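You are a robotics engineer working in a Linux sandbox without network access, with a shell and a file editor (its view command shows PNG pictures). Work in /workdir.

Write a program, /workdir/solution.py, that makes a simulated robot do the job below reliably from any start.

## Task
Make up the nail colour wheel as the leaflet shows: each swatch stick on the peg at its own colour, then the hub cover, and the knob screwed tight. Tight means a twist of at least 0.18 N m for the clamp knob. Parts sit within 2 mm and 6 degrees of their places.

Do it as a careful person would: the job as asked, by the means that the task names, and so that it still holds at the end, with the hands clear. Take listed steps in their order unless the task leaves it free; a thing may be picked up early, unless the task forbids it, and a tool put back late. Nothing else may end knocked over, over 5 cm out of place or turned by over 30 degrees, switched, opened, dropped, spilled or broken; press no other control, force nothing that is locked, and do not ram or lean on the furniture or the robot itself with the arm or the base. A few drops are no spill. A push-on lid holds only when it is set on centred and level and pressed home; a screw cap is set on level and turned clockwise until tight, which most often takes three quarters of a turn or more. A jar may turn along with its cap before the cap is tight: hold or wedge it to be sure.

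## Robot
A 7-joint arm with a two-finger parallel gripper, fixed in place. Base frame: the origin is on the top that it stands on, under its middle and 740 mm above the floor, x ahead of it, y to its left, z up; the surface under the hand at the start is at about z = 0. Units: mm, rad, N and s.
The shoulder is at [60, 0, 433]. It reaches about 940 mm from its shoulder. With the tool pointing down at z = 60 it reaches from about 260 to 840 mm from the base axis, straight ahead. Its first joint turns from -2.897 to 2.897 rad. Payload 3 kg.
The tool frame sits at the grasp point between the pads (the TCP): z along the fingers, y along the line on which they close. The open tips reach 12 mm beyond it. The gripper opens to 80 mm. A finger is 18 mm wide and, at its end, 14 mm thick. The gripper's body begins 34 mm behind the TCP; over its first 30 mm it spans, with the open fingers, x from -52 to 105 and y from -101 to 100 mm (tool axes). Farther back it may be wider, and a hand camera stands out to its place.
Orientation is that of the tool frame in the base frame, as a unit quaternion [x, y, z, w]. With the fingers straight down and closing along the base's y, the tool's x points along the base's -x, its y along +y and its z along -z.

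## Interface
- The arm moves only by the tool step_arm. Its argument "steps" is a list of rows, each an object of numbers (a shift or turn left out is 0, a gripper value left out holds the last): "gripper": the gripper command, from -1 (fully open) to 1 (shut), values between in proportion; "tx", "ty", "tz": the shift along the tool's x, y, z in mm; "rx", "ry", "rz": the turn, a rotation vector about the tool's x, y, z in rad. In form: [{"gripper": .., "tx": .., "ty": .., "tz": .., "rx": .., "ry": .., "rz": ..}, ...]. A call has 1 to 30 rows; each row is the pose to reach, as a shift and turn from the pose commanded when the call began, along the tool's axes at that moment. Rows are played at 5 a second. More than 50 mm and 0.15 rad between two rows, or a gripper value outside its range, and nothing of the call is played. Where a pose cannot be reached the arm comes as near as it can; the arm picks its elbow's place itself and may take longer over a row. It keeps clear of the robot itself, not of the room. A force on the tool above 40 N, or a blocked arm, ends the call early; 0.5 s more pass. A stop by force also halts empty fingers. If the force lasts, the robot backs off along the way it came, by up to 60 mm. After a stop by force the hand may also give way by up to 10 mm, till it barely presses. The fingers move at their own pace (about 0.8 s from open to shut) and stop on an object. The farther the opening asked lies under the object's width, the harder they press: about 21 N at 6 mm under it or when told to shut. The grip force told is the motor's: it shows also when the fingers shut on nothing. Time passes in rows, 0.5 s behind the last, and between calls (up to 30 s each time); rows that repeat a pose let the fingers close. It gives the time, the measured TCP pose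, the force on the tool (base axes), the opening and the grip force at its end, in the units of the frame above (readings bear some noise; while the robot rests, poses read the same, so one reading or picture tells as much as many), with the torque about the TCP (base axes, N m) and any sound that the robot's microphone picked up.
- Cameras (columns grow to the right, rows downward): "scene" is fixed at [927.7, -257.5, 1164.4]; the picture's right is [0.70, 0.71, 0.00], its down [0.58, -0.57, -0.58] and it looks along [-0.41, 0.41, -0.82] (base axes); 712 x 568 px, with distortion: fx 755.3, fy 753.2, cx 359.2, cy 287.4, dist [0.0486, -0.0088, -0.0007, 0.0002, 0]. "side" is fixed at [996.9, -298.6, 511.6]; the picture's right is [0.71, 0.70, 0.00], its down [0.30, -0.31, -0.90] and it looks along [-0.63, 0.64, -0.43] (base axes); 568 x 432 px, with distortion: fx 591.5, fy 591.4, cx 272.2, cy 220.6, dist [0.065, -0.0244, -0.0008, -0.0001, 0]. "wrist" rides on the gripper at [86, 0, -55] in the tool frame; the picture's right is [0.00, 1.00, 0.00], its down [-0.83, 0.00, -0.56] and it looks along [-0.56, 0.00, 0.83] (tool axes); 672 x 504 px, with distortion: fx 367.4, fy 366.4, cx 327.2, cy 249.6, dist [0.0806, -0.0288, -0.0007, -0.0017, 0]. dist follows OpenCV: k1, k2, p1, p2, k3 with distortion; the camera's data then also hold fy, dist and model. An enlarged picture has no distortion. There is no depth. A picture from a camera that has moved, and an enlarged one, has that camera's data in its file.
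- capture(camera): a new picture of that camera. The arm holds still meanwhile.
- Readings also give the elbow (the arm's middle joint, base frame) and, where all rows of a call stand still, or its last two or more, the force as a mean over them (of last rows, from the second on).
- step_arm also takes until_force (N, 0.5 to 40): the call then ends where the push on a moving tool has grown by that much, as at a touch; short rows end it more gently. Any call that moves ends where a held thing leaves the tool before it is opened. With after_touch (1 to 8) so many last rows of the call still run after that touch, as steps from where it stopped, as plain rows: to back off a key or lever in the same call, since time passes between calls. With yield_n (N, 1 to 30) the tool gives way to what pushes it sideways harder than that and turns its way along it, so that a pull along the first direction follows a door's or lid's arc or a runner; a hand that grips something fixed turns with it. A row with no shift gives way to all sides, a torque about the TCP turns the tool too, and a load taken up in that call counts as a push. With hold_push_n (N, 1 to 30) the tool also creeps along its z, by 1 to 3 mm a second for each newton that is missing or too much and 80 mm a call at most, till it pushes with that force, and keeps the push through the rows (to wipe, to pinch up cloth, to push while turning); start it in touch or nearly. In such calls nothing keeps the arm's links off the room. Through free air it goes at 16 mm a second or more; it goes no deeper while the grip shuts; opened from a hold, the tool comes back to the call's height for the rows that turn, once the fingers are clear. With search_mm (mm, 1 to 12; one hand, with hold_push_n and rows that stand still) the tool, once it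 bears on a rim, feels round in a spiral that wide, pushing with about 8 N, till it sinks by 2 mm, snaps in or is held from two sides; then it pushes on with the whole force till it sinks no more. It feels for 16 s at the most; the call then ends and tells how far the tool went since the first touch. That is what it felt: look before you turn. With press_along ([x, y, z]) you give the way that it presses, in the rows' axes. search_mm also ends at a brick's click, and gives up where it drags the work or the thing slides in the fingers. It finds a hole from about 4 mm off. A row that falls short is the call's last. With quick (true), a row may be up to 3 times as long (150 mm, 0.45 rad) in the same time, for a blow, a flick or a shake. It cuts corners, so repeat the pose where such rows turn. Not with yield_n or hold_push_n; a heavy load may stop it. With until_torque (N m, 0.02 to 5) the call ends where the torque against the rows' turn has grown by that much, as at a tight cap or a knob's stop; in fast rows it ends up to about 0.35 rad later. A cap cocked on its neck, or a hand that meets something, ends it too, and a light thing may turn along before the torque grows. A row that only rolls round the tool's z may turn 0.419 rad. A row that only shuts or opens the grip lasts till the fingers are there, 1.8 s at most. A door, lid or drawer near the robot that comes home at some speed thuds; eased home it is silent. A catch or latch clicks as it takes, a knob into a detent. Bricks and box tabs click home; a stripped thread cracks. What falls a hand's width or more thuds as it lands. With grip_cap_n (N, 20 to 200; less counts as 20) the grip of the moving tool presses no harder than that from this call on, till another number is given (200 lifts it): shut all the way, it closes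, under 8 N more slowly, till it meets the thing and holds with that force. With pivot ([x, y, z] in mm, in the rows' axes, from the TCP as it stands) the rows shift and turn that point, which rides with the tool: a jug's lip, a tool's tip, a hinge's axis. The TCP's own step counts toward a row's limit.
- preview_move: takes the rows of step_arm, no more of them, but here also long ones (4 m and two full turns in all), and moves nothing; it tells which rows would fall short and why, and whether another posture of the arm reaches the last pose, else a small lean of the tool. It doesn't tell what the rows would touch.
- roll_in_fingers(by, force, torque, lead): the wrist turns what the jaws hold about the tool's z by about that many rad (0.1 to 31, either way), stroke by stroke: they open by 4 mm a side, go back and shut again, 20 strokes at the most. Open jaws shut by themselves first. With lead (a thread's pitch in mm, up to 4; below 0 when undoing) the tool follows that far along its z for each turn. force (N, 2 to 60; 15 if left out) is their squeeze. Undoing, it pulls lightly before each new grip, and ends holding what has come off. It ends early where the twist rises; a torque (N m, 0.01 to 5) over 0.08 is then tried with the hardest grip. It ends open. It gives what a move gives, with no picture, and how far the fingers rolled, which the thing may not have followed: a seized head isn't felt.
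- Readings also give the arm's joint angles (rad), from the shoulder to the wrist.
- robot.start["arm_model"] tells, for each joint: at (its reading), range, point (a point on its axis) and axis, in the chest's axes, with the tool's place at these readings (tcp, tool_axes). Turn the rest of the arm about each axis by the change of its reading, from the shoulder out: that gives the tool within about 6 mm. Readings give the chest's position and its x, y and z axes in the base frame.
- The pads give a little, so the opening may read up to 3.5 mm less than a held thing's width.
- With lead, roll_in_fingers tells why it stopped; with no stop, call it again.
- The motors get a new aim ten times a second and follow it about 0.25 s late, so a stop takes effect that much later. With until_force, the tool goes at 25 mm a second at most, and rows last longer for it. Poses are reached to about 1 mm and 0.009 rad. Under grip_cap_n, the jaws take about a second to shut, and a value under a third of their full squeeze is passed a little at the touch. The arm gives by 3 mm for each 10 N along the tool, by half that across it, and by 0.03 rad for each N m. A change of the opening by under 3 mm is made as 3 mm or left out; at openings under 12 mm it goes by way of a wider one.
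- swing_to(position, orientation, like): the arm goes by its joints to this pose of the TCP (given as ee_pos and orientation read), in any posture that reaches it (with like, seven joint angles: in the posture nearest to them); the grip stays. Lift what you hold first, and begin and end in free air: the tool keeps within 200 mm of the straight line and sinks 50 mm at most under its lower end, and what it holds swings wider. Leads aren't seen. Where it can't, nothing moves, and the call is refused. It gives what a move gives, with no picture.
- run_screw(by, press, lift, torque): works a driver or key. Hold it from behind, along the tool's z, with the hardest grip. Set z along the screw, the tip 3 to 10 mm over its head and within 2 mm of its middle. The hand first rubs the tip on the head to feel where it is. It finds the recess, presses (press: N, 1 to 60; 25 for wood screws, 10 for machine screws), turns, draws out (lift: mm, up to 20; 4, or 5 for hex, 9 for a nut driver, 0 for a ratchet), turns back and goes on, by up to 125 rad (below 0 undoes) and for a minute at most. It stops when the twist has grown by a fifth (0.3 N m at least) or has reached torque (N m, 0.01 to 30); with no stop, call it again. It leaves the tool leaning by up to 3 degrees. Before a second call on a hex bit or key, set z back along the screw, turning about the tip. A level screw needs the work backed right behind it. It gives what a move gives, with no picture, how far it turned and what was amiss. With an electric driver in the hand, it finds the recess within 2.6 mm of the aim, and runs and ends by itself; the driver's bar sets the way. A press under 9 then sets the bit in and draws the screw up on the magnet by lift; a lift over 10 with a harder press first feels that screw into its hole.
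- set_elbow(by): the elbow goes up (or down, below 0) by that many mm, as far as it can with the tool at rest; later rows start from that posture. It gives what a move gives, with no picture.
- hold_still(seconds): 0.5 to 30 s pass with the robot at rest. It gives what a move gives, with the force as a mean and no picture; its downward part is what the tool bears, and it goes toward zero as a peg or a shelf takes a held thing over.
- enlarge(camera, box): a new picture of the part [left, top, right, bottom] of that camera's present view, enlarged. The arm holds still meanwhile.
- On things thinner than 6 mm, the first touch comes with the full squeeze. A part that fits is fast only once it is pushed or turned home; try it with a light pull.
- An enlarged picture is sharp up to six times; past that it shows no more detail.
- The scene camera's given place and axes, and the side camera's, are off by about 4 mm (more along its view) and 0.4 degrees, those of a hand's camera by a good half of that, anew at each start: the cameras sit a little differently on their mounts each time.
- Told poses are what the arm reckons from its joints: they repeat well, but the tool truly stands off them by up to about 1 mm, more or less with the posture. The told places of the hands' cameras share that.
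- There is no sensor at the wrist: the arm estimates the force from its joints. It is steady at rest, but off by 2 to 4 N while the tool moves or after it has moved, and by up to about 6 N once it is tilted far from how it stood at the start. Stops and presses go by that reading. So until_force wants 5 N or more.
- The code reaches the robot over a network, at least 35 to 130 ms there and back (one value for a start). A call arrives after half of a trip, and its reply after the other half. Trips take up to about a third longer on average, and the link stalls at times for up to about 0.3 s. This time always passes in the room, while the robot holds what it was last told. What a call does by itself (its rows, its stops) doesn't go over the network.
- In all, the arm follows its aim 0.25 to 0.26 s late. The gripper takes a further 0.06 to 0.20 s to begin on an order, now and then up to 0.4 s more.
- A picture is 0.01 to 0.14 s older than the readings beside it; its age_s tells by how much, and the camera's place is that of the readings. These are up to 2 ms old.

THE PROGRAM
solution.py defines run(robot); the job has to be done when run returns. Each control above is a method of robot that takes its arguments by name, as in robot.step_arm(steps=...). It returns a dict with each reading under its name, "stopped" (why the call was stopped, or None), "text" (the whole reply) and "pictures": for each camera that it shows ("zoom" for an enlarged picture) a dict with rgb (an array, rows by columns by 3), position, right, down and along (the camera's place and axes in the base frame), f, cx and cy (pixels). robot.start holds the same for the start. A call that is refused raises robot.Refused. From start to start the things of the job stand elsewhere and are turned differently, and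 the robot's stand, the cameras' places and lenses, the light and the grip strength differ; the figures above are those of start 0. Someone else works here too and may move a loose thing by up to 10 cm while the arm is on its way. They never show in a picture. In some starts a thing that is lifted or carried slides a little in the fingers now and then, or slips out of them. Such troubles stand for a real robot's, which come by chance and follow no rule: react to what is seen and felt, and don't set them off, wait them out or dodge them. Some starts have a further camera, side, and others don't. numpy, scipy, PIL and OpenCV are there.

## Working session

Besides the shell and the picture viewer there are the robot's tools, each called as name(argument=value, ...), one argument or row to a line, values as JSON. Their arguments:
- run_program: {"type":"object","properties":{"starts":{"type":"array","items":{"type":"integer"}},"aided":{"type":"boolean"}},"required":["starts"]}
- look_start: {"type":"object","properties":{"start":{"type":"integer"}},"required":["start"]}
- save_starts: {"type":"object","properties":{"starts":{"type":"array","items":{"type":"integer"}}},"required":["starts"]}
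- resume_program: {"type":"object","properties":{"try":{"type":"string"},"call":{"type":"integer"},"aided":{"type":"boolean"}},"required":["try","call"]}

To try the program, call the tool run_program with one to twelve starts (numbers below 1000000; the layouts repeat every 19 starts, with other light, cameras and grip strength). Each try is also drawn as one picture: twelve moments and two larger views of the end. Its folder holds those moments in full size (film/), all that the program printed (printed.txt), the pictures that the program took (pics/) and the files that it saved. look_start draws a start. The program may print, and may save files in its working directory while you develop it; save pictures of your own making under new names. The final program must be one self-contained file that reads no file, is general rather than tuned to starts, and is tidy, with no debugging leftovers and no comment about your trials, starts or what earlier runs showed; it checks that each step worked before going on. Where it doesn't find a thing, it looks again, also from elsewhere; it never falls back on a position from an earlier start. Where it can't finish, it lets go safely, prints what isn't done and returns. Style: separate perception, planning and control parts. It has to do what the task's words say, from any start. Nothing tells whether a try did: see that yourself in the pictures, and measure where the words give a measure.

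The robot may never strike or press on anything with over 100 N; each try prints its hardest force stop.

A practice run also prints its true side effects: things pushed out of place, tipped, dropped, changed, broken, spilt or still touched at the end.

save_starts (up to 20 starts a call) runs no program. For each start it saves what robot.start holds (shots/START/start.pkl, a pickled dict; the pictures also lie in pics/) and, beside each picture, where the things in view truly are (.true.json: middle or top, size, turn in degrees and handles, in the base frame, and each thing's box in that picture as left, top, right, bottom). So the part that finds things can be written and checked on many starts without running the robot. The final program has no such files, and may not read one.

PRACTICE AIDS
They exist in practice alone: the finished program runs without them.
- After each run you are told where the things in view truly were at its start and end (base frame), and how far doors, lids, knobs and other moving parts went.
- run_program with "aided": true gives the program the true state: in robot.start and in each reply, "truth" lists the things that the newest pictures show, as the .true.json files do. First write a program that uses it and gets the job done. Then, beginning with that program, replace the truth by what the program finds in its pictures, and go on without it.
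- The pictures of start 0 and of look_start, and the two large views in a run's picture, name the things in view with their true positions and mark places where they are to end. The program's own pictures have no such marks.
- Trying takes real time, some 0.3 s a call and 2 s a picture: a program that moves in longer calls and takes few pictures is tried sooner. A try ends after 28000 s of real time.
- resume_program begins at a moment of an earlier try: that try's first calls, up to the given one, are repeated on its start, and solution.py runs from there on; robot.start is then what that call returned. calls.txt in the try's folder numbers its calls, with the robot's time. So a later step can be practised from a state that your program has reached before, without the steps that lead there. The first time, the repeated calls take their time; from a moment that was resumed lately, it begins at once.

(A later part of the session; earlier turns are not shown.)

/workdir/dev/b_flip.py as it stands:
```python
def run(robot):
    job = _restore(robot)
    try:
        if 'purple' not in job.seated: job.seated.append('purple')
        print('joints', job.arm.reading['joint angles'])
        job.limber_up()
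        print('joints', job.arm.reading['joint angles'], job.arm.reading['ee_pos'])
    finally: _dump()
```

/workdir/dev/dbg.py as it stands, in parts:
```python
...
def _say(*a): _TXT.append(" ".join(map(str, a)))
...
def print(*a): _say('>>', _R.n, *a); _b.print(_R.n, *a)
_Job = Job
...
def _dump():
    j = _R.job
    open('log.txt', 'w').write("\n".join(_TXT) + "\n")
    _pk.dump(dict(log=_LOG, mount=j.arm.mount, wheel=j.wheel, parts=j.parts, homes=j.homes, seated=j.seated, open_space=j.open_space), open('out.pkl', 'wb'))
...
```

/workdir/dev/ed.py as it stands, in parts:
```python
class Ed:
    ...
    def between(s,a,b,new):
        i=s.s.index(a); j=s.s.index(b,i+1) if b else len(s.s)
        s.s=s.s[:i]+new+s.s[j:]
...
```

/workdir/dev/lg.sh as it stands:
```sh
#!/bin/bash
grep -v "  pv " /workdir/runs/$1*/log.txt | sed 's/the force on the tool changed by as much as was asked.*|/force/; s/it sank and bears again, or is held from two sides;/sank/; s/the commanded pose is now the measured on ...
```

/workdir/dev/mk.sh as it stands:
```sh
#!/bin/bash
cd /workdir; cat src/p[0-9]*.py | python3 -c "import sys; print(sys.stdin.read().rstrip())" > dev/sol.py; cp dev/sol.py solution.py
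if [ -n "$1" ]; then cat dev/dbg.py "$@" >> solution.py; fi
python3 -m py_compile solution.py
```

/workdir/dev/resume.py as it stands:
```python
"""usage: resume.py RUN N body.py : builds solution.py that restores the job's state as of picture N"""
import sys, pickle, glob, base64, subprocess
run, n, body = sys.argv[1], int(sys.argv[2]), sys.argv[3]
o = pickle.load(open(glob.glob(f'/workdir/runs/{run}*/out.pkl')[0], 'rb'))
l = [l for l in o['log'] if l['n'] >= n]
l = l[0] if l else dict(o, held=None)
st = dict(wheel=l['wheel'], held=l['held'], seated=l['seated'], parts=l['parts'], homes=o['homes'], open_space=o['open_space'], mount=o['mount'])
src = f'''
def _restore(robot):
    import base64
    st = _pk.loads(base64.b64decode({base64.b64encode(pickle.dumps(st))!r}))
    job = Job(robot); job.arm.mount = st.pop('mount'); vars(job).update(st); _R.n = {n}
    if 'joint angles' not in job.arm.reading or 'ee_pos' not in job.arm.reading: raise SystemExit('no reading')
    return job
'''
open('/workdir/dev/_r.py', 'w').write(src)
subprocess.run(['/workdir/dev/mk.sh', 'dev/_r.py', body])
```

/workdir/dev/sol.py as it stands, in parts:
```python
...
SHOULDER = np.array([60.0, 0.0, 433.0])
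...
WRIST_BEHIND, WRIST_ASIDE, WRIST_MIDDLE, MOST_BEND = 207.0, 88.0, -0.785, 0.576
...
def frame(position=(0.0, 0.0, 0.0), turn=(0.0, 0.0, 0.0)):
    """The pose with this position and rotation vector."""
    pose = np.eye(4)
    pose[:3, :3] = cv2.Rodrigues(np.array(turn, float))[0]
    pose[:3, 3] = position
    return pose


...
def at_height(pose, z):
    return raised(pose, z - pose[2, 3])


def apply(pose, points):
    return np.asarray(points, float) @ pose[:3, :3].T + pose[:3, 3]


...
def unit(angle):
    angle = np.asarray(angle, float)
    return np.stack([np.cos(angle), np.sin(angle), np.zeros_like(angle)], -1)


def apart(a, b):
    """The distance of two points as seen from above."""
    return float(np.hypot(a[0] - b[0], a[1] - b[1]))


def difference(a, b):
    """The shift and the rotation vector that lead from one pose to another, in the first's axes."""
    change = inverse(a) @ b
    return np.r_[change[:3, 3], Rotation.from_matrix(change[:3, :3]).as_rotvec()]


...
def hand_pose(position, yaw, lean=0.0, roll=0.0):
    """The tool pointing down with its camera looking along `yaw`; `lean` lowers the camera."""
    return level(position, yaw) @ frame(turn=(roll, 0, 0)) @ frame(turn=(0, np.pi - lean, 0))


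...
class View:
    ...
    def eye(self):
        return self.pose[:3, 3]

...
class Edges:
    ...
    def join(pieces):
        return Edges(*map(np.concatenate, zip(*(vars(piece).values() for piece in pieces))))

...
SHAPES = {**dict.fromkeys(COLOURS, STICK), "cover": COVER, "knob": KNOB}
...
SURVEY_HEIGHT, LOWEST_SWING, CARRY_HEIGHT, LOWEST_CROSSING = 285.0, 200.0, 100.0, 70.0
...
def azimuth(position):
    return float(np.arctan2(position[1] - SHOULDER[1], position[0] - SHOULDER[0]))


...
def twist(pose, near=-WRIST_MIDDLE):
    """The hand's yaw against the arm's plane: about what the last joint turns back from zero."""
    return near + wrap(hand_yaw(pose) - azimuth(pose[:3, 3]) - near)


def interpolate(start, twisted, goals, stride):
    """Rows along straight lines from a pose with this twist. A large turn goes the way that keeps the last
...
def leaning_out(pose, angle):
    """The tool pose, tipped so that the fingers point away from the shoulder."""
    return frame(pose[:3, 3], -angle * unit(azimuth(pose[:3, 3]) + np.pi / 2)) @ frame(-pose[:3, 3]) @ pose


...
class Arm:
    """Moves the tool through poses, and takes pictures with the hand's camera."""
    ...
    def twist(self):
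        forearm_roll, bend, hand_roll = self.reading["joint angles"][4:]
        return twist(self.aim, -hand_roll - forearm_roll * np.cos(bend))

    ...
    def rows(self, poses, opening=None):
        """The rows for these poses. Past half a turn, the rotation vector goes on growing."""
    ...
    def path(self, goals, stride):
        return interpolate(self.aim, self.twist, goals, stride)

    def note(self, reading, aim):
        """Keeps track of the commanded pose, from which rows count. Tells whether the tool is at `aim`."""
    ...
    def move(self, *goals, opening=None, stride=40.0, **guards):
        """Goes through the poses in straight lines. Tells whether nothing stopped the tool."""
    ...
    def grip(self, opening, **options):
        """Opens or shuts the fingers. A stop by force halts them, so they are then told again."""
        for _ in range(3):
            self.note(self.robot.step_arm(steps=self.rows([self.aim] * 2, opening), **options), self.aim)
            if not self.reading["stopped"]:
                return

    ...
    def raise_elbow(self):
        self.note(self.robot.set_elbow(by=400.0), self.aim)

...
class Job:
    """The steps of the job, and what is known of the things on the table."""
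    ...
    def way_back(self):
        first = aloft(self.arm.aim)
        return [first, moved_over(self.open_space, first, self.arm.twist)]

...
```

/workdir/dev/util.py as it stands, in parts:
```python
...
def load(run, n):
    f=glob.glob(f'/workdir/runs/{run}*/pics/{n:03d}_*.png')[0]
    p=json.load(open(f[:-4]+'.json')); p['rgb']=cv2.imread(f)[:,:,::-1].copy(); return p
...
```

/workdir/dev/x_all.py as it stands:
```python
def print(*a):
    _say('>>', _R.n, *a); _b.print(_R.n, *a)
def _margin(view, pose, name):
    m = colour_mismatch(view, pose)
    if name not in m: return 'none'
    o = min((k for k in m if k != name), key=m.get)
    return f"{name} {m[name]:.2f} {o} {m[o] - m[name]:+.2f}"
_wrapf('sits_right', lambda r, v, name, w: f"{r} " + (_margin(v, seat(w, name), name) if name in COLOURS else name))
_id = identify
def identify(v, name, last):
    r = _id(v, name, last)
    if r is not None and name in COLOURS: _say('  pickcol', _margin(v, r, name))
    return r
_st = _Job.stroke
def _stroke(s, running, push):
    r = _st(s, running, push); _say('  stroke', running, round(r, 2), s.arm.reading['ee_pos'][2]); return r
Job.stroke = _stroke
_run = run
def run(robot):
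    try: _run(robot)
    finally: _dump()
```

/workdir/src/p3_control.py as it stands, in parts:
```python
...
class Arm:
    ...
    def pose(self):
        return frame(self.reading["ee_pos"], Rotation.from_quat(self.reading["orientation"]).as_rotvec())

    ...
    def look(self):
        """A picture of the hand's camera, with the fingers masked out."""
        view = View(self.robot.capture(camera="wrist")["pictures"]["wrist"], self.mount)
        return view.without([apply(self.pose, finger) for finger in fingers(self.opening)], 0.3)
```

resume_program(
  try="035_start58",
  call=209,
  aided=true,
)

```text
start 58: the program crashed; ended at 343 s after 4 calls; force stops 0; side effects: none; picture: runs/037_start58/film.png
truly, at the start (base frame, mm): colour wheel base middle [326.0, -100.0, 30.0], turned -67.0 degrees; swatch stick middle [418.0, 106.0, 34.0], turned 67.0 degrees; swatch stick middle [180.0, -254.0, 34.0], turned -141.0 degrees; swatch stick middle [523.0, 62.0, 34.0], turned 67.0 degrees; swatch stick middle [383.0, 121.0, 34.0], turned 67.0 degrees; swatch stick middle [228.0, -313.0, 34.0], turned -141.0 degrees; swatch stick middle [132.0, -195.0, 34.0], turned -141.0 degrees; swatch stick middle [488.0, 77.0, 34.0], turned 67.0 degrees; swatch stick middle [108.0, -166.0, 34.0], turned -141.0 degrees; swatch stick middle [558.0, 48.0, 34.0], turned 67.0 degrees; swatch stick middle [204.0, -283.0, 34.0], turned -141.0 degrees; swatch stick middle [453.0, 92.0, 34.0], turned 67.0 degrees; swatch stick middle [156.0, -225.0, 34.0], turned -141.0 degrees; hub cover middle [515.0, 191.0, 31.0], turned 67.0 degrees; clamp knob middle [67.0, -297.0, 31.0], turned 39.0 degrees; colour wheel parts board middle [491.0, 133.0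, 16.0], turned -113.0 degrees
truly, at the end (base frame, mm): colour wheel base middle [326.0, -100.0, 30.0], turned -68.0 degrees; swatch stick middle [391.0, -74.0, 24.0], turned 22.0 degrees; swatch stick middle [396.0, -110.0, 24.0], turned -8.0 degrees; swatch stick middle [381.0, -143.0, 24.0], turned -39.0 degrees; swatch stick middle [352.0, -165.0, 24.0], turned -68.0 degrees; swatch stick middle [316.0, -170.0, 24.0], turned -98.0 degrees; swatch stick middle [283.0, -155.0, 24.0], turned -128.0 degrees; swatch stick middle [262.0, -126.0, 24.0], turned -158.0 degrees; swatch stick middle [108.0, -166.0, 34.0], turned -141.0 degrees; swatch stick middle [558.0, 48.0, 34.0], turned 67.0 degrees; swatch stick middle [204.0, -283.0, 34.0], turned -141.0 degrees; swatch stick middle [453.0, 92.0, 34.0], turned 67.0 degrees; swatch stick middle [156.0, -225.0, 34.0], turned -141.0 degrees; hub cover middle [515.0, 191.0, 31.0], turned 67.0 degrees; clamp knob middle [67.0, -297.0, 31.0], turned 39.0 degrees; colour wheel leaflet middle [456.0, -328.0, 133.0], turned -128.0 degrees
209 joints [-0.459, 0.457, 0.154, 2.604, 2.391, -0.117, 0.049]
Traceback (most recent call last):
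  File "solution.py", line 1776, in run
    job.limber_up()
    ~~~~~~~~~~~~~^^
  File "solution.py", line 1406, in limber_up
    self.arm.unflip()
    ~~~~~~~~~~~~~~~^^
  File "solution.py", line 1289, in unflip
    self.note(self.robot.swing_to(position=goal[:3, 3].tolist(),
              ~~~~~~~~~~~~~~~~~~~^^^^^^^^^^^^^^^^^^^^^^^^^^^^^^^
  File "solution.py", line 1710, in call
    r = getattr(s._r, name)(**kw)
Refused: it found no way there; nothing moved
```

```bash
cd /workdir && dev/lg.sh 037 260; cat > dev/b_flip2.py <<'E'
def run(robot):
    job = _restore(robot); arm = job.arm
    try:
        way = job.way_back(); arm.move(*way); arm.raise_elbow()
        print('joints', arm.reading['joint angles'], arm.reading['ee_pos'])
        for by in (-30, -30, -60, -60, -100, -100):
            arm.note(job.robot.set_elbow(by=by), arm.aim)
            print(by, arm.reading['joint angles'], arm.reading['elbow'], arm.reading['text'][:100].split('time_s')[0])
        arm.raise_elbow()
        print('joints', arm.reading['joint angles'], arm.reading['elbow'])
    finally: _dump()
E
python3 dev/resume.py 035_start58 209 dev/b_flip2.py
```

```text
>> 209 joints [-0.459, 0.457, 0.154, 2.604, 2.391, -0.117, 0.049]
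```

resume_program(
  try="035_start58",
  call=209,
)

```text
start 58: the program ran to its end; ended at 347 s after 9 calls; force stops 0; side effects: none; picture: runs/038_start58/film.png
truly, at the start (base frame, mm): colour wheel base middle [326.0, -100.0, 30.0], turned -67.0 degrees; swatch stick middle [418.0, 106.0, 34.0], turned 67.0 degrees; swatch stick middle [180.0, -254.0, 34.0], turned -141.0 degrees; swatch stick middle [523.0, 62.0, 34.0], turned 67.0 degrees; swatch stick middle [383.0, 121.0, 34.0], turned 67.0 degrees; swatch stick middle [228.0, -313.0, 34.0], turned -141.0 degrees; swatch stick middle [132.0, -195.0, 34.0], turned -141.0 degrees; swatch stick middle [488.0, 77.0, 34.0], turned 67.0 degrees; swatch stick middle [108.0, -166.0, 34.0], turned -141.0 degrees; swatch stick middle [558.0, 48.0, 34.0], turned 67.0 degrees; swatch stick middle [204.0, -283.0, 34.0], turned -141.0 degrees; swatch stick middle [453.0, 92.0, 34.0], turned 67.0 degrees; swatch stick middle [156.0, -225.0, 34.0], turned -141.0 degrees; hub cover middle [515.0, 191.0, 31.0], turned 67.0 degrees; clamp knob middle [67.0, -297.0, 31.0], turned 39.0 degrees; colour wheel parts board middle [491.0, 133.0, 16.0], turned -113.0 degrees
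truly, at the end (base frame, mm): colour wheel base middle [326.0, -100.0, 30.0], turned -68.0 degrees; swatch stick middle [391.0, -74.0, 24.0], turned 22.0 degrees; swatch stick middle [396.0, -110.0, 24.0], turned -8.0 degrees; swatch stick middle [381.0, -143.0, 24.0], turned -39.0 degrees; swatch stick middle [352.0, -165.0, 24.0], turned -68.0 degrees; swatch stick middle [316.0, -170.0, 24.0], turned -98.0 degrees; swatch stick middle [283.0, -155.0, 24.0], turned -128.0 degrees; swatch stick middle [262.0, -126.0, 24.0], turned -158.0 degrees; swatch stick middle [108.0, -166.0, 34.0], turned -141.0 degrees; swatch stick middle [558.0, 48.0, 34.0], turned 67.0 degrees; swatch stick middle [204.0, -283.0, 34.0], turned -141.0 degrees; swatch stick middle [453.0, 92.0, 34.0], turned 67.0 degrees; swatch stick middle [156.0, -225.0, 34.0], turned -141.0 degrees; hub cover middle [515.0, 191.0, 31.0], turned 67.0 degrees; colour wheel leaflet middle [456.0, -328.0, 133.0], turned -128.0 degrees; colour wheel parts board middle [491.0, 133.0, 16.0], turned -113.0 degrees
211 joints [-0.675, 0.581, 0.485, 2.426, 2.197, -0.316, -0.168] [369.2, -119.2, 100.1]
212 -30 [-1.033, 0.733, 0.852, 2.517, 1.737, -0.531, 0.227] [242.0, -185.0, 631.9] 
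213 -30 [-1.075, 0.766, 0.888, 2.52, 1.703, -0.569, 0.244] [238.0, -195.1, 625.0] 
214 -60 [-1.075, 0.764, 0.888, 2.52, 1.703, -0.569, 0.244] [238.0, -195.1, 625.0] 
215 -60 [-1.075, 0.764, 0.888, 2.52, 1.703, -0.569, 0.244] [238.0, -195.1, 625.0] 
216 -100 [-1.075, 0.764, 0.888, 2.52, 1.703, -0.569, 0.244] [238.0, -195.1, 625.0] 
217 -100 [-1.075, 0.764, 0.888, 2.52, 1.703, -0.569, 0.244] [238.0, -195.1, 625.0] 
218 joints [-0.819, 0.62, 0.648, 2.475, 1.965, -0.384, 0.058] [258.0, -139.1, 652.1]
```

```bash
cd /workdir && cat > dev/kin.py <<'E'
import pickle,numpy as np,sys,glob
sys.path.insert(0,'/workdir/dev')
from sol import *
np.set_printoptions(suppress=True,linewidth=200,precision=2)
st=pickle.load(open(sorted(glob.glob('/workdir/shots/*/start.pkl'))[0],'rb'))
M=st['arm_model']; J=M['joints'] if 'joints' in M else None
if __name__=='__main__': print(M)
E
python3 dev/kin.py | cut -c1-1800
```

```text
{'at': [1.27461, -0.08098, 0.24679, 2.74593, 0.04468, 0.47246, 1.48213], 'range': [[-2.86234, 2.86234], [-1.72788, 1.72788], [-2.86234, 2.86234], [0.10472, 3.03687], [-2.86234, 2.86234], [-0.57596, 3.12414], [-3.64774, 2.07694]], 'point': [[60.0, 0.0, 0.0], [60.0, 0.0, 0.0], [52.5, -24.5, 315.0], [56.5, 57.7, 321.5], [75.0, 305.8, 17.6], [75.0, 305.8, 17.6], [82.9, 393.7, -89.2]], 'axis': [[0.0, 0.0, 1.0], [-0.9564, 0.2919, 0.0], [-0.0236, -0.0774, 0.9967], [-0.9985, 0.0502, -0.0198], [0.0405, 0.4552, -0.8895], [-0.9959, 0.0899, 0.0007], [-0.0005, 0.0021, -1.0]], 'slides': [False, False, False, False, False, False, False], 'tcp': [82.8, 393.9, -189.2], 'tool_axes': [[-1.0, 0.0014, 0.0005], [0.0014, 1.0, 0.0021], [-0.0005, 0.0021, -1.0]]}
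```

```bash
cd /workdir && cat >> dev/kin.py <<'E'
AT=np.array(M['at']); RANGE=np.array(M['range'])
T0=np.eye(4); T0[:3,:3]=np.array(M['tool_axes']).T; T0[:3,3]=M['tcp']
def fk(q):
    T=frame((0,0,433))
    for p,a,d in zip(M['point'],M['axis'],q-AT):
        T=T@frame(p,np.array(a)*d)@frame(-np.array(p))
    return T@T0
def ik(goal,like):
    like=np.array(like,float)
    r=least_squares(lambda q: np.r_[difference(goal,fk(q))*[1,1,1,300,300,300],0.3*(q-like)],np.clip(like,RANGE[:,0]+.01,RANGE[:,1]-.01),bounds=RANGE.T)
    return r.x, np.abs(r.fun[:6]).max()
def swing(q0,q1):
    a,b=fk(q0)[:3,3],fk(q1)[:3,3]
    P=np.array([fk(q0+(q1-q0)*s)[:3,3] for s in np.linspace(0,1,21)])
    d=b-a; t=np.clip((P-a)@d/max(d@d,1e-6),0,1)
    return np.linalg.norm(P-a-t[:,None]*d,axis=1).max(), min(a[2],b[2])-P[:,2].min()
E
cat > dev/t_sw.py <<'E'
from kin import *
pos=np.array([369.2,-119.2,433.0]); az=azimuth(pos)
q=np.array([-0.675,0.581,0.485,2.426,2.197,-0.316,-0.168]); P=fk(q); print(P[:3,3],twist(P))
for lean0 in (0.7,0.9):
  high=leaning_out(at_height(P,433),lean0); q0=q
  for s in interpolate(P,twist(P),[high],20): q0,e=ik(s,q0)
  print('start',lean0,q0,e)
  for z,lean,tw in product((433,520),(0,0.35,0.7),(-1.9,-0.6,0.785,2.5)):
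    g=leaning_out(hand_pose((*pos[:2],z),az+tw),lean); q1,e=ik(g,[az,0,0,2.4,0,0.8-lean,-tw])
    print(z,lean,tw,q1,round(e,1),np.round(swing(q0,q1)))
E
cd dev && python3 t_sw.py
```

```text
[ 369.74 -119.54  100.3 ] -1.9452673597194203
start 0.7 [-2.83  0.71  2.85  2.74  2.27 -0.58 -0.18] 0.00013930980827581152
433 0 -1.9 [-0.37 -0.7  -0.    2.71 -0.    1.13  1.9 ] 0.0 [223. 200.]
433 0 -0.6 [-0.37 -0.7   0.    2.71 -0.    1.13  0.6 ] 0.0 [223. 200.]
433 0 0.785 [-0.37 -0.7   0.    2.71  0.    1.13 -0.78] 0.0 [223. 200.]
433 0 2.5 [-0.37 -0.7   0.    2.71 -0.    1.13 -2.5 ] 0.0 [223. 200.]
433 0.35 -1.9 [-0.37 -0.93 -0.    2.95 -0.    0.78  1.9 ] 0.0 [218. 214.]
433 0.35 -0.6 [-0.37 -0.93  0.    2.95 -0.    0.78  0.6 ] 0.0 [218. 214.]
433 0.35 0.785 [-0.37 -0.93  0.    2.95  0.    0.78 -0.78] 0.0 [218. 214.]
433 0.35 2.5 [-0.37 -0.93  0.    2.95  0.    0.78 -2.5 ] 0.0 [218. 214.]
433 0.7 -1.9 [-0.25 -0.98 -0.2   3.04 -0.3   0.46  2.08] 29.2 [211. 204.]
433 0.7 -0.6 [ 0.58 -1.73 -0.96  3.04 -1.5   1.33  1.47] 2.9 [216. 208.]
433 0.7 0.785 [ 0.58 -1.73 -0.96  3.04 -1.5   1.33  0.08] 2.5 [216. 208.]
433 0.7 2.5 [ 0.58 -1.73 -0.96  3.04 -1.5   1.33 -1.63] 2.9 [216. 208.]
520 0 -1.9 [-0.37 -0.73 -0.    2.5  -0.    1.37  1.9 ] 0.0 [225. 172.]
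520 0 -0.6 [-0.37 -0.73  0.    2.5  -0.    1.37  0.6 ] 0.0 [225. 172.]
520 0 0.785 [-0.37 -0.73  0.    2.5   0.    1.37 -0.78] 0.0 [225. 172.]
520 0 2.5 [-0.37 -0.73  0.    2.5  -0.    1.37 -2.5 ] 0.0 [225. 172.]
520 0.35 -1.9 [-0.37 -0.97 -0.    2.74 -0.    1.02  1.9 ] 0.0 [213. 195.]
520 0.35 -0.6 [-0.37 -0.97  0.    2.74 -0.    1.02  0.6 ] 0.0 [213. 195.]
520 0.35 0.785 [-0.37 -0.97  0.    2.74  0.    1.02 -0.78] 0.0 [213. 195.]
520 0.35 2.5 [-0.37 -0.97  0.    2.74  0.    1.02 -2.5 ] 0.0 [213. 195.]
520 0.7 -1.9 [-0.37 -1.19 -0.    2.98 -0.    0.64  1.9 ] 0.0 [211. 205.]
520 0.7 -0.6 [-0.37 -1.19  0.    2.98 -0.    0.64  0.6 ] 0.0 [211. 205.]
520 0.7 0.785 [-0.37 -1.19  0.    2.98  0.    0.64 -0.78] 0.0 [211. 205.]
520 0.7 2.5 [-0.37 -1.19  0.    2.99  0.    0.64 -2.5 ] 0.0 [211. 205.]
start 0.9 [-0.29 -0.76  0.04  2.78  2.86 -0.24 -0.83] 2.1922195983847814e-05
433 0 -1.9 [-0.37 -0.7  -0.    2.71 -0.    1.13  1.9 ] 0.0 [149.   0.]
433 0 -0.6 [-0.37 -0.7   0.    2.71 -0.    1.13  0.6 ] 0.0 [149.  -0.]
433 0 0.785 [-0.37 -0.7   0.    2.71  0.    1.13 -0.78] 0.0 [149.  -0.]
433 0 2.5 [-0.37 -0.7   0.    2.71 -0.    1.13 -2.5 ] 0.0 [149.  -0.]
433 0.35 -1.9 [-0.37 -0.93 -0.    2.95 -0.    0.78  1.9 ] 0.0 [113.   0.]
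433 0.35 -0.6 [-0.37 -0.93  0.    2.95 -0.    0.78  0.6 ] 0.0 [113.   0.]
433 0.35 0.785 [-0.37 -0.93  0.    2.95  0.    0.78 -0.78] 0.0 [113.   0.]
433 0.35 2.5 [-0.37 -0.93  0.    2.95  0.    0.78 -2.5 ] 0.0 [113.  -0.]
433 0.7 -1.9 [-0.25 -0.98 -0.2   3.04 -0.3   0.46  2.08] 29.2 [87.  0.]
433 0.7 -0.6 [ 0.58 -1.73 -0.96  3.04 -1.5   1.33  1.47] 2.9 [177.   0.]
433 0.7 0.785 [ 0.58 -1.73 -0.96  3.04 -1.5   1.33  0.08] 2.5 [177.   0.]
433 0.7 2.5 [ 0.58 -1.73 -0.96  3.04 -1.5   1.33 -1.63] 2.9 [177.   0.]
520 0 -1.9 [-0.37 -0.73 -0.    2.5  -0.    1.37  1.9 ] 0.0 [152.   0.]
520 0 -0.6 [-0.37 -0.73  0.    2.5  -0.    1.37  0.6 ] 0.0 [152.   0.]
520 0 0.785 [-0.37 -0.73  0.    2.5   0.    1.37 -0.78] 0.0 [152.   0.]
520 0 2.5 [-0.37 -0.73  0.    2.5  -0.    1.37 -2.5 ] 0.0 [152.   0.]
520 0.35 -1.9 [-0.37 -0.97 -0.    2.74 -0.    1.02  1.9 ] 0.0 [110.   0.]
520 0.35 -0.6 [-0.37 -0.97  0.    2.74 -0.    1.02  0.6 ] 0.0 [110.   0.]
520 0.35 0.785 [-0.37 -0.97  0.    2.74  0.    1.02 -0.78] 0.0 [110.   0.]
520 0.35 2.5 [-0.37 -0.97  0.    2.74  0.    1.02 -2.5 ] 0.0 [110.   0.]
520 0.7 -1.9 [-0.37 -1.19 -0.    2.98 -0.    0.64  1.9 ] 0.0 [73.  0.]
520 0.7 -0.6 [-0.37 -1.19  0.    2.98 -0.    0.64  0.6 ] 0.0 [73.  0.]
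520 0.7 0.785 [-0.37 -1.19  0.    2.98  0.    0.64 -0.78] 0.0 [73.  0.]
520 0.7 2.5 [-0.37 -1.19  0.    2.99  0.    0.64 -2.5 ] 0.0 [73.  0.]
```

```bash
cd /workdir && cat > dev/t_sw.py <<'E'
from kin import *
for r in (330,420,500,580):
  for lean in (0.7,0.9):
    pos=np.array([60+r,0,433.]); high=leaning_out(hand_pose(pos,0.0),lean)
    out=[]
    for wf,sf in ((1,0),(0,1),(1,1)):
        q0,e=ik(high,[0,0,0,2.4,2.8*wf,0,-2.8*wf])
        if sf: q0=q0*[1,-1,1,1,1,1,1]+[-2.8,0,2.8,0,0,0,0]; q0,e=ik(high,q0)
        s=[]
        for gl in (0,0.45):
            q1,e1=ik(leaning_out(hand_pose(pos,0.785),gl),[0,0,0,2.4,0,0.8,-.785]); s.append(np.round(swing(q0,q1)))
        out.append(f"w{wf}s{sf} q2={q0[1]:.2f} q6={q0[5]:.2f} e{e:.0f} {s[0]}{s[1]}")
    print(r,lean,' | '.join(out))
E
cd dev && python3 t_sw.py
```

```text
330 0.7 w1s0 q2=-0.63 q6=-0.44 e0 [171.   0.][131.   0.] | w0s1 q2=1.73 q6=1.33 e4 [343. 276.][373. 284.] | w1s1 q2=0.71 q6=-0.58 e0 [224. 201.][219. 216.]
330 0.9 w1s0 q2=-0.77 q6=-0.24 e0 [150.  -0.][106.   0.] | w0s1 q2=0.91 q6=0.17 e25 [279. 260.][301. 273.] | w1s1 q2=0.78 q6=-0.27 e31 [223. 211.][245. 241.]
420 0.7 w1s0 q2=-0.33 q6=-0.38 e0 [157.   0.][115.   0.] | w0s1 q2=0.64 q6=0.20 e0 [225. 220.][250. 239.] | w1s1 q2=0.36 q6=-0.40 e0 [154.  97.][154. 135.]
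420 0.9 w1s0 q2=-0.44 q6=-0.14 e0 [131.   0.][82.  0.] | w0s1 q2=0.52 q6=-0.40 e0 [204. 188.][206. 204.] | w1s1 q2=0.45 q6=-0.17 e21 [156. 125.][180. 172.]
500 0.7 w1s0 q2=-0.11 q6=-0.39 e0 [159.   0.][114.   0.] | w0s1 q2=0.34 q6=0.08 e0 [135. 133.][159. 157.] | w1s1 q2=0.14 q6=-0.40 e0 [132.   1.][91. 30.]
500 0.9 w1s0 q2=-0.19 q6=-0.12 e0 [130.  -0.][78.  0.] | w0s1 q2=0.27 q6=-0.31 e0 [130. 119.][141. 140.] | w1s1 q2=0.19 q6=-0.14 e11 [107.  15.][100.  79.]
580 0.7 w1s0 q2=0.17 q6=-0.45 e0 [167.   0.][120.   0.] | w0s1 q2=0.09 q6=0.07 e0 [27. 22.][50. 50.] | w1s1 q2=-0.13 q6=-0.39 e21 [209.   0.][128.   0.]
580 0.9 w1s0 q2=0.04 q6=-0.16 e0 [138.   0.][83.  0.] | w0s1 q2=0.05 q6=-0.26 e0 [30. 16.][39. 38.] | w1s1 q2=-0.04 q6=-0.15 e0 [155.   0.][70.  0.]
```

```bash
cd /workdir && cat > dev/e5.py <<'E'
import sys; sys.path.insert(0,'/workdir/dev')
from ed import Ed
with Ed('p3_control.py') as e:
    e.between('    def unflip(self):','    def look(self):','''    def swing(self, goal):
        """Goes by the joints to a pose, in the arm's usual posture. Tells whether there was a way."""
        try:
            self.note(self.robot.swing_to(position=goal[:3, 3].tolist(),
                                          orientation=Rotation.from_matrix(goal[:3, :3]).as_quat().tolist(),
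                                          like=[azimuth(goal[:3, 3]), 0.0, 0.0, 2.4, 0.0, 0.8, -twist(goal)]), goal)
        except self.robot.Refused:
            return False
        return True

    def unflip(self):
        """Rises, leaning to spare the wrist, and swings into the usual posture. The farther out the swing
        begins, the less the tool strays."""
        high = at_height(self.aim, SHOULDER[2])
        facing = azimuth(high[:3, 3])
        for outward in (0.0, 80.0, 160.0):
            self.move(leaning_out(frame(outward * unit(facing)) @ high, 0.9), **{"until_force": 15.0} if outward else {})
            if self.pose[2, 3] > LOWEST_SWING and self.swing(hand_pose(high[:3, 3], facing - WRIST_MIDDLE)):
                return

''')
E
python3 dev/e5.py; python3 dev/resume.py 035_start58 209 dev/b_flip.py
```

```text
(no output)
```

resume_program(
  try="035_start58",
  call=209,
)

```text
start 58: the program ran to its end; ended at 347 s after 4 calls; force stops 0; side effects: none; picture: runs/039_start58/film.png
truly, at the start (base frame, mm): colour wheel base middle [326.0, -100.0, 30.0], turned -67.0 degrees; swatch stick middle [418.0, 106.0, 34.0], turned 67.0 degrees; swatch stick middle [180.0, -254.0, 34.0], turned -141.0 degrees; swatch stick middle [523.0, 62.0, 34.0], turned 67.0 degrees; swatch stick middle [383.0, 121.0, 34.0], turned 67.0 degrees; swatch stick middle [228.0, -313.0, 34.0], turned -141.0 degrees; swatch stick middle [132.0, -195.0, 34.0], turned -141.0 degrees; swatch stick middle [488.0, 77.0, 34.0], turned 67.0 degrees; swatch stick middle [108.0, -166.0, 34.0], turned -141.0 degrees; swatch stick middle [558.0, 48.0, 34.0], turned 67.0 degrees; swatch stick middle [204.0, -283.0, 34.0], turned -141.0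 degrees; swatch stick middle [453.0, 92.0, 34.0], turned 67.0 degrees; swatch stick middle [156.0, -225.0, 34.0], turned -141.0 degrees; hub cover middle [515.0, 191.0, 31.0], turned 67.0 degrees; clamp knob middle [67.0, -297.0, 31.0], turned 39.0 degrees; colour wheel parts board middle [491.0, 133.0, 16.0], turned -113.0 degrees
truly, at the end (base frame, mm): colour wheel base middle [326.0, -100.0, 30.0], turned -68.0 degrees; swatch stick middle [391.0, -74.0, 24.0], turned 22.0 degrees; swatch stick middle [396.0, -110.0, 24.0], turned -8.0 degrees; swatch stick middle [381.0, -143.0, 24.0], turned -39.0 degrees; swatch stick middle [352.0, -165.0, 24.0], turned -68.0 degrees; swatch stick middle [316.0, -170.0, 24.0], turned -98.0 degrees; swatch stick middle [283.0, -155.0, 24.0], turned -128.0 degrees; swatch stick middle [262.0, -126.0, 24.0], turned -158.0 degrees; swatch stick middle [108.0, -166.0, 34.0], turned -141.0 degrees; swatch stick middle [558.0, 48.0, 34.0], turned 67.0 degrees; swatch stick middle [204.0, -283.0, 34.0], turned -141.0 degrees; swatch stick middle [453.0, 92.0, 34.0], turned 67.0 degrees; swatch stick middle [156.0, -225.0, 34.0], turned -141.0 degrees; hub cover middle [515.0, 191.0, 31.0], turned 67.0 degrees; clamp knob middle [67.0, -297.0, 31.0], turned 39.0 degrees; colour wheel leaflet middle [456.0, -328.0, 133.0], turned -128.0 degrees
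209 joints [-0.459, 0.457, 0.154, 2.604, 2.391, -0.117, 0.049]
213 joints [-0.358, -0.693, -0.01, 2.704, -0.007, 1.133, -0.782] [369.6, -119.3, 432.6]
```

```bash
cd /workdir && dev/lg.sh 039 260
```

```text
>> 209 joints [-0.459, 0.457, 0.154, 2.604, 2.391, -0.117, 0.049]
   [213 347s swing_to] [369.6, -119.3, 432.6] F=[-0.3, 0.6, 1.6] T=[0.02, 0.03, 0.04] w=14.0   | 
>> 213 joints [-0.358, -0.693, -0.01, 2.704, -0.007, 1.133, -0.782] [369.6, -119.3, 432.6]
```

```bash
cd /workdir && cat > dev/x_drop.py <<'E'
_D = dict(left=None, name=None, pending=None)
_rng = np.random.default_rng(int(_time.time()))
_mv = Arm.move
def _move(s, *goals, opening=None, stride=40.0, **guards):
    j = _R.job
    if j.held is not None and _D['left'] is not None and not guards:
        poses = s.path(goals, stride)
        if len(poses) > _D['left']:
            k = _D['left']; _D['left'] = None
            for a in range(0, k, 25):
                part = poses[a:min(k, a + 25)]; s.note(s.robot.step_arm(steps=s.rows(part)), part[-1]); s.aim = part[-1]
            part = (poses[k:] + poses[-1:] * 3)[:3]
            s.note(s.robot.step_arm(steps=s.rows(part, s.opening + 14)), part[-1])
            s.grip(0.0)
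            _say('DROP', _D['name'], _R.n, s.pose[:3, 3].round(), 'from wheel', round(apart(s.pose[:3, 3], j.wheel[:3, 3])))
            _D['pending'] = _D['name']
            s.reading = dict(s.reading, stopped='emulated slip'); return False
        _D['left'] -= len(poses)
    return _mv(s, *goals, opening=opening, stride=stride, **guards)
Arm.move = _move
def _true(name, near):
    kind = {'cover': 'hub cover', 'knob': 'clamp knob'}.get(name, 'swatch stick')
    ts = sorted((t for t in (_R.truth or []) if t['name'] == kind), key=lambda t: apart(t['centre'], near) + 60 * (t['tilt'] == 0 and t['centre'][2] in (24, 34)))
    return [(t['centre'], t['yaw'], t['tilt']) for t in ts[:1]]
_sl = _Job.see_loose
def _see_loose(s, name):
    near = apply(s.parts[name], SHAPES[name].middle)
    try:
        r = _sl(s, name)
        return r
    finally:
        if _D['pending'] == name: _say('LIES', name, _true(name, near))
Job.see_loose = _see_loose
_as = _Job.assemble
def _assemble(s, name):
    _D.update(left=int(_rng.integers(0, 28)) if _D.get(name) is None else None, name=name); _D[name] = 1
    r = _as(s, name); _D['left'] = None
    if _D['pending'] == name: _say('RESULT', name, r)
    return r
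Job.assemble = _assemble
Job.ATTEMPTS = 5
Job.ROUNDS = 2
E
cat > dev/dr.sh <<'E'
#!/bin/bash
for d in /workdir/runs/$1*; do echo "== $d"; grep -E "DROP|LIES|RESULT|>>|NO grasp|passed its limit" $d/log.txt | grep -v "emulated slip" | cut -c1-${2:-130}; done
E
chmod +x dev/dr.sh; dev/mk.sh dev/x_all.py dev/x_drop.py
```

```text
(no output)
```

run_program(
  starts=[3,10],
  aided=true,
)

```text
start 3: the program ran to its end; ended at 3940 s after 1831 calls; force stops 5, the hardest at 104 N; side effects: none; picture: runs/040_start3/film.png
truly, at the start (base frame, mm): colour wheel base middle [432.0, 299.0, 30.0], turned 8.0 degrees; swatch stick middle [210.0, 240.0, 34.0], turned 174.0 degrees; swatch stick middle [643.0, 291.0, 34.0], turned 6.0 degrees; swatch stick middle [221.0, 353.0, 34.0], turned 174.0 degrees; swatch stick middle [206.0, 202.0, 34.0], turned 174.0 degrees; swatch stick middle [635.0, 366.0, 34.0], turned 6.0 degrees; swatch stick middle [651.0, 215.0, 34.0], turned 6.0 degrees; swatch stick middle [217.0, 315.0, 34.0], turned 174.0 degrees; swatch stick middle [655.0, 177.0, 34.0], turned 6.0 degrees; swatch stick middle [225.0, 391.0, 34.0], turned 174.0 degrees; swatch stick middle [639.0, 329.0, 34.0], turned 6.0 degrees; swatch stick middle [214.0, 277.0, 34.0], turned 174.0 degrees; swatch stick middle [647.0, 253.0, 34.0], turned 6.0 degrees; hub cover middle [101.0, 308.0, 31.0], turned 174.0 degrees; clamp knob middle [762.0, 264.0, 31.0], turned -174.0 degrees; colour wheel parts board middle [163.0, 302.0, 16.0], turned -6.0 degrees
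truly, at the end (base frame, mm): colour wheel base middle [414.0, 272.0, 30.0], turned 8.0 degrees; swatch stick middle [406.0, 341.0, 24.0], turned 97.0 degrees; swatch stick middle [483.0, 405.0, 3.0], turned 62.0 degrees; swatch stick middle [378.0, 241.0, 11.0], turned 121.0 degrees; swatch stick middle [483.0, 281.0, 22.0], turned 8.0 degrees; swatch stick middle [658.0, 177.0, 32.0], turned 6.0 degrees; swatch stick middle [451.0, 268.0, 25.0], turned -51.0 degrees; swatch stick middle [424.0, 203.0, 24.0], turned -82.0 degrees; swatch stick middle [388.0, 208.0, 24.0], turned -112.0 degrees; swatch stick middle [385.0, 276.0, 22.0], turned -162.0 degrees; swatch stick middle [220.0, 392.0, 34.0], turned 175.0 degrees; swatch stick middle [655.0, 217.0, 32.0], turned 7.0 degrees; swatch stick middle [371.0, 327.0, 24.0], turned 128.0 degrees; hub cover middle [97.0, 307.0, 31.0], turned 175.0 degrees; clamp knob middle [762.0, 264.0, 31.0], turned -174.0 degrees; colour wheel parts board middle [698.0, 277.0, 16.0], turned 6.0 degrees
104 sticks: the wheel was not seen where it had been
1108 sticks: the wheel was not seen where it had been
1119 yellow: it was not where it had been
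1133 yellow: it was not found
1146 yellow: it was not found
1157 yellow: it was not found
1170 yellow: it was not found
1233 teal: it did not go down into its seat
1242 teal: it did not go down into its seat
1275 teal: the wheel was not seen where it had been
1281 teal: the wheel was not seen where it had been
1314 teal: it did not go down into its seat
1329 blue: the arm did not get there: stopped in row 4: the force on the tool passed its limit at 87 N (the readings are from after the stop); the commanded pose is now the measured one
1339 blue: the arm did not get there: stopped in row 4: the force on the tool passed its limit at 94 N (the readings are from after the stop); the commanded pose is now the measured one
1344 blue: the arm did not get there: stopped in row 4: the force on the tool passed its limit at 72 N (the readings are from after the stop); the commanded pose is now the measured one
1349 blue: the arm did not get there: stopped in row 4: the force on the tool passed its limit at 104 N (the readings are from after the stop); the commanded pose is now the measured one
1354 blue: the arm did not get there: stopped in row 4: the force on the tool passed its limit at 75 N (the readings are from after the stop); the commanded pose is now the measured one
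1365 purple: it was not where it had been
1398 purple: it has to be laid down and taken at another slant
1431 purple: it did not go down into its seat
1440 purple: it did not go down into its seat
1489 brown: it was not where it had been
1501 brown: it was not found
1514 brown: it was not found
1527 brown: it was not found
1538 brown: it was not found
1567 black: it did not go down into its seat
1576 black: it did not go down into its seat
1608 black: it did not go down into its seat
1616 black: it did not go down into its seat
1647 black: it did not go down into its seat
1663 grey: it was not where it had been
1690 grey: it was not where it had been
1732 grey: it did not go down into its seat
1740 grey: it did not go down into its seat
1778 grey: it did not go down into its seat
1831 not done: putting on the orange stick, putting on the yellow stick, putting on the teal stick, putting on the blue stick, putting on the brown stick, putting on the black stick, putting on the grey stick, putting on the cover, putting on the knob, tightening the knob

start 10: the program ran to its end; ended at 4598 s after 1866 calls; force stops 2, the hardest at 41 N; side effects: none; picture: runs/040_start10/film.png
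truly, at the start (base frame, mm): colour wheel base middle [485.0, 268.0, 30.0], turned -73.0 degrees; swatch stick middle [269.0, 199.0, 34.0], turned 178.0 degrees; swatch stick middle [694.0, 212.0, 34.0], turned 16.0 degrees; swatch stick middle [273.0, 313.0, 34.0], turned 178.0 degrees; swatch stick middle [267.0, 161.0, 34.0], turned 178.0 degrees; swatch stick middle [673.0, 284.0, 34.0], turned 16.0 degrees; swatch stick middle [716.0, 139.0, 34.0], turned 16.0 degrees; swatch stick middle [272.0, 275.0, 34.0], turned 178.0 degrees; swatch stick middle [727.0, 102.0, 34.0], turned 16.0 degrees; swatch stick middle [275.0, 351.0, 34.0], turned 178.0 degrees; swatch stick middle [684.0, 248.0, 34.0], turned 16.0 degrees; swatch stick middle [270.0, 237.0, 34.0], turned 178.0 degrees; swatch stick middle [705.0, 175.0, 34.0], turned 16.0 degrees; hub cover middle [156.0, 260.0, 31.0], turned 178.0 degrees; clamp knob middle [816.0, 207.0, 31.0], turned -164.0 degrees
truly, at the end (base frame, mm): colour wheel base middle [507.0, 246.0, 30.0], turned -67.0 degrees; swatch stick middle [531.0, 199.0, 11.0], turned 24.0 degrees; swatch stick middle [576.0, 238.0, 22.0], turned -7.0 degrees; swatch stick middle [562.0, 204.0, 24.0], turned -37.0 degrees; swatch stick middle [534.0, 182.0, 24.0], turned -67.0 degrees; swatch stick middle [482.0, 226.0, 24.0], turned -116.0 degrees; swatch stick middle [492.0, 294.0, 11.0], turned 16.0 degrees; swatch stick middle [268.0, 314.0, 32.0], turned 175.0 degrees; swatch stick middle [437.0, 255.0, 22.0], turned 173.0 degrees; swatch stick middle [451.0, 288.0, 24.0], turned 142.0 degrees; swatch stick middle [479.0, 311.0, 22.0], turned 113.0 degrees; swatch stick middle [521.0, 352.0, 16.0], turned 82.0 degrees; swatch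 stick middle [572.0, 332.0, 16.0], turned 53.0 degrees; hub cover middle [156.0, 261.0, 31.0], turned 178.0 degrees; clamp knob middle [818.0, 207.0, 31.0], turned -164.0 degrees; colour wheel parts board middle [753.0, 209.0, 16.0], turned 16.0 degrees
8 pink: it was not where it had been
824 pink: the wheel was not seen where it had been
861 pink: the wheel was not seen where it had been
887 brown: the arm did not get back over the wheel: emulated slip
897 brown: it was not where it had been
924 brown: it was not where it had been
961 brown: it has to be laid down and taken at another slant
994 brown: the wheel was not seen where it had been
1025 black: the arm did not get there: emulated slip
1043 black: the fingers met something beside it
1049 black: the arm did not get there: stopped in row 7: the force on the tool passed its limit at 40 N (the readings are from after the stop); the commanded pose is now the measured one
1060 black: the arm did not get there: stopped in row 2: the force on the tool passed its limit at 41 N (the readings are from after the stop); the commanded pose is now the measured one
1081 black: it has to be laid down and taken at another slant
1111 grey: the arm did not get there: emulated slip
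1128 grey: it has to be laid down and taken at another slant
1163 grey: it did not go down into its seat
1171 grey: it did not go down into its seat
1226 white: the arm did not get there: emulated slip
1276 red: it is out of reach
1285 red: it is out of reach
1294 red: it is out of reach
1303 red: it is out of reach
1312 red: it is out of reach
1364 yellow: it has to be laid down and taken at another slant
1415 teal: it is out of reach
1424 teal: it is out of reach
1433 teal: it is out of reach
1442 teal: it is out of reach
1451 teal: it is out of reach
1463 blue: it is out of reach
1472 blue: it is out of reach
1481 blue: it is out of reach
1490 blue: it is out of reach
1499 blue: it is out of reach
1530 purple: it did not go down into its seat
1538 purple: it did not go down into its seat
1573 purple: it did not go down into its seat
1581 purple: it did not go down into its seat
1617 purple: it did not go down into its seat
1727 grey: it is out of reach
1738 grey: it is out of reach
1747 grey: it is out of reach
1756 grey: it is out of reach
1765 grey: it is out of reach
1775 white: it was not where it had been
1788 white: it was not found
1813 white: it was not where it had been
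1840 white: it was not where it had been
1853 white: it was not found
1866 not done: putting on the red stick, putting on the teal stick, putting on the blue stick, putting on the purple stick, putting on the grey stick, putting on the white stick, putting on the cover, putting on the knob, tightening the knob
```

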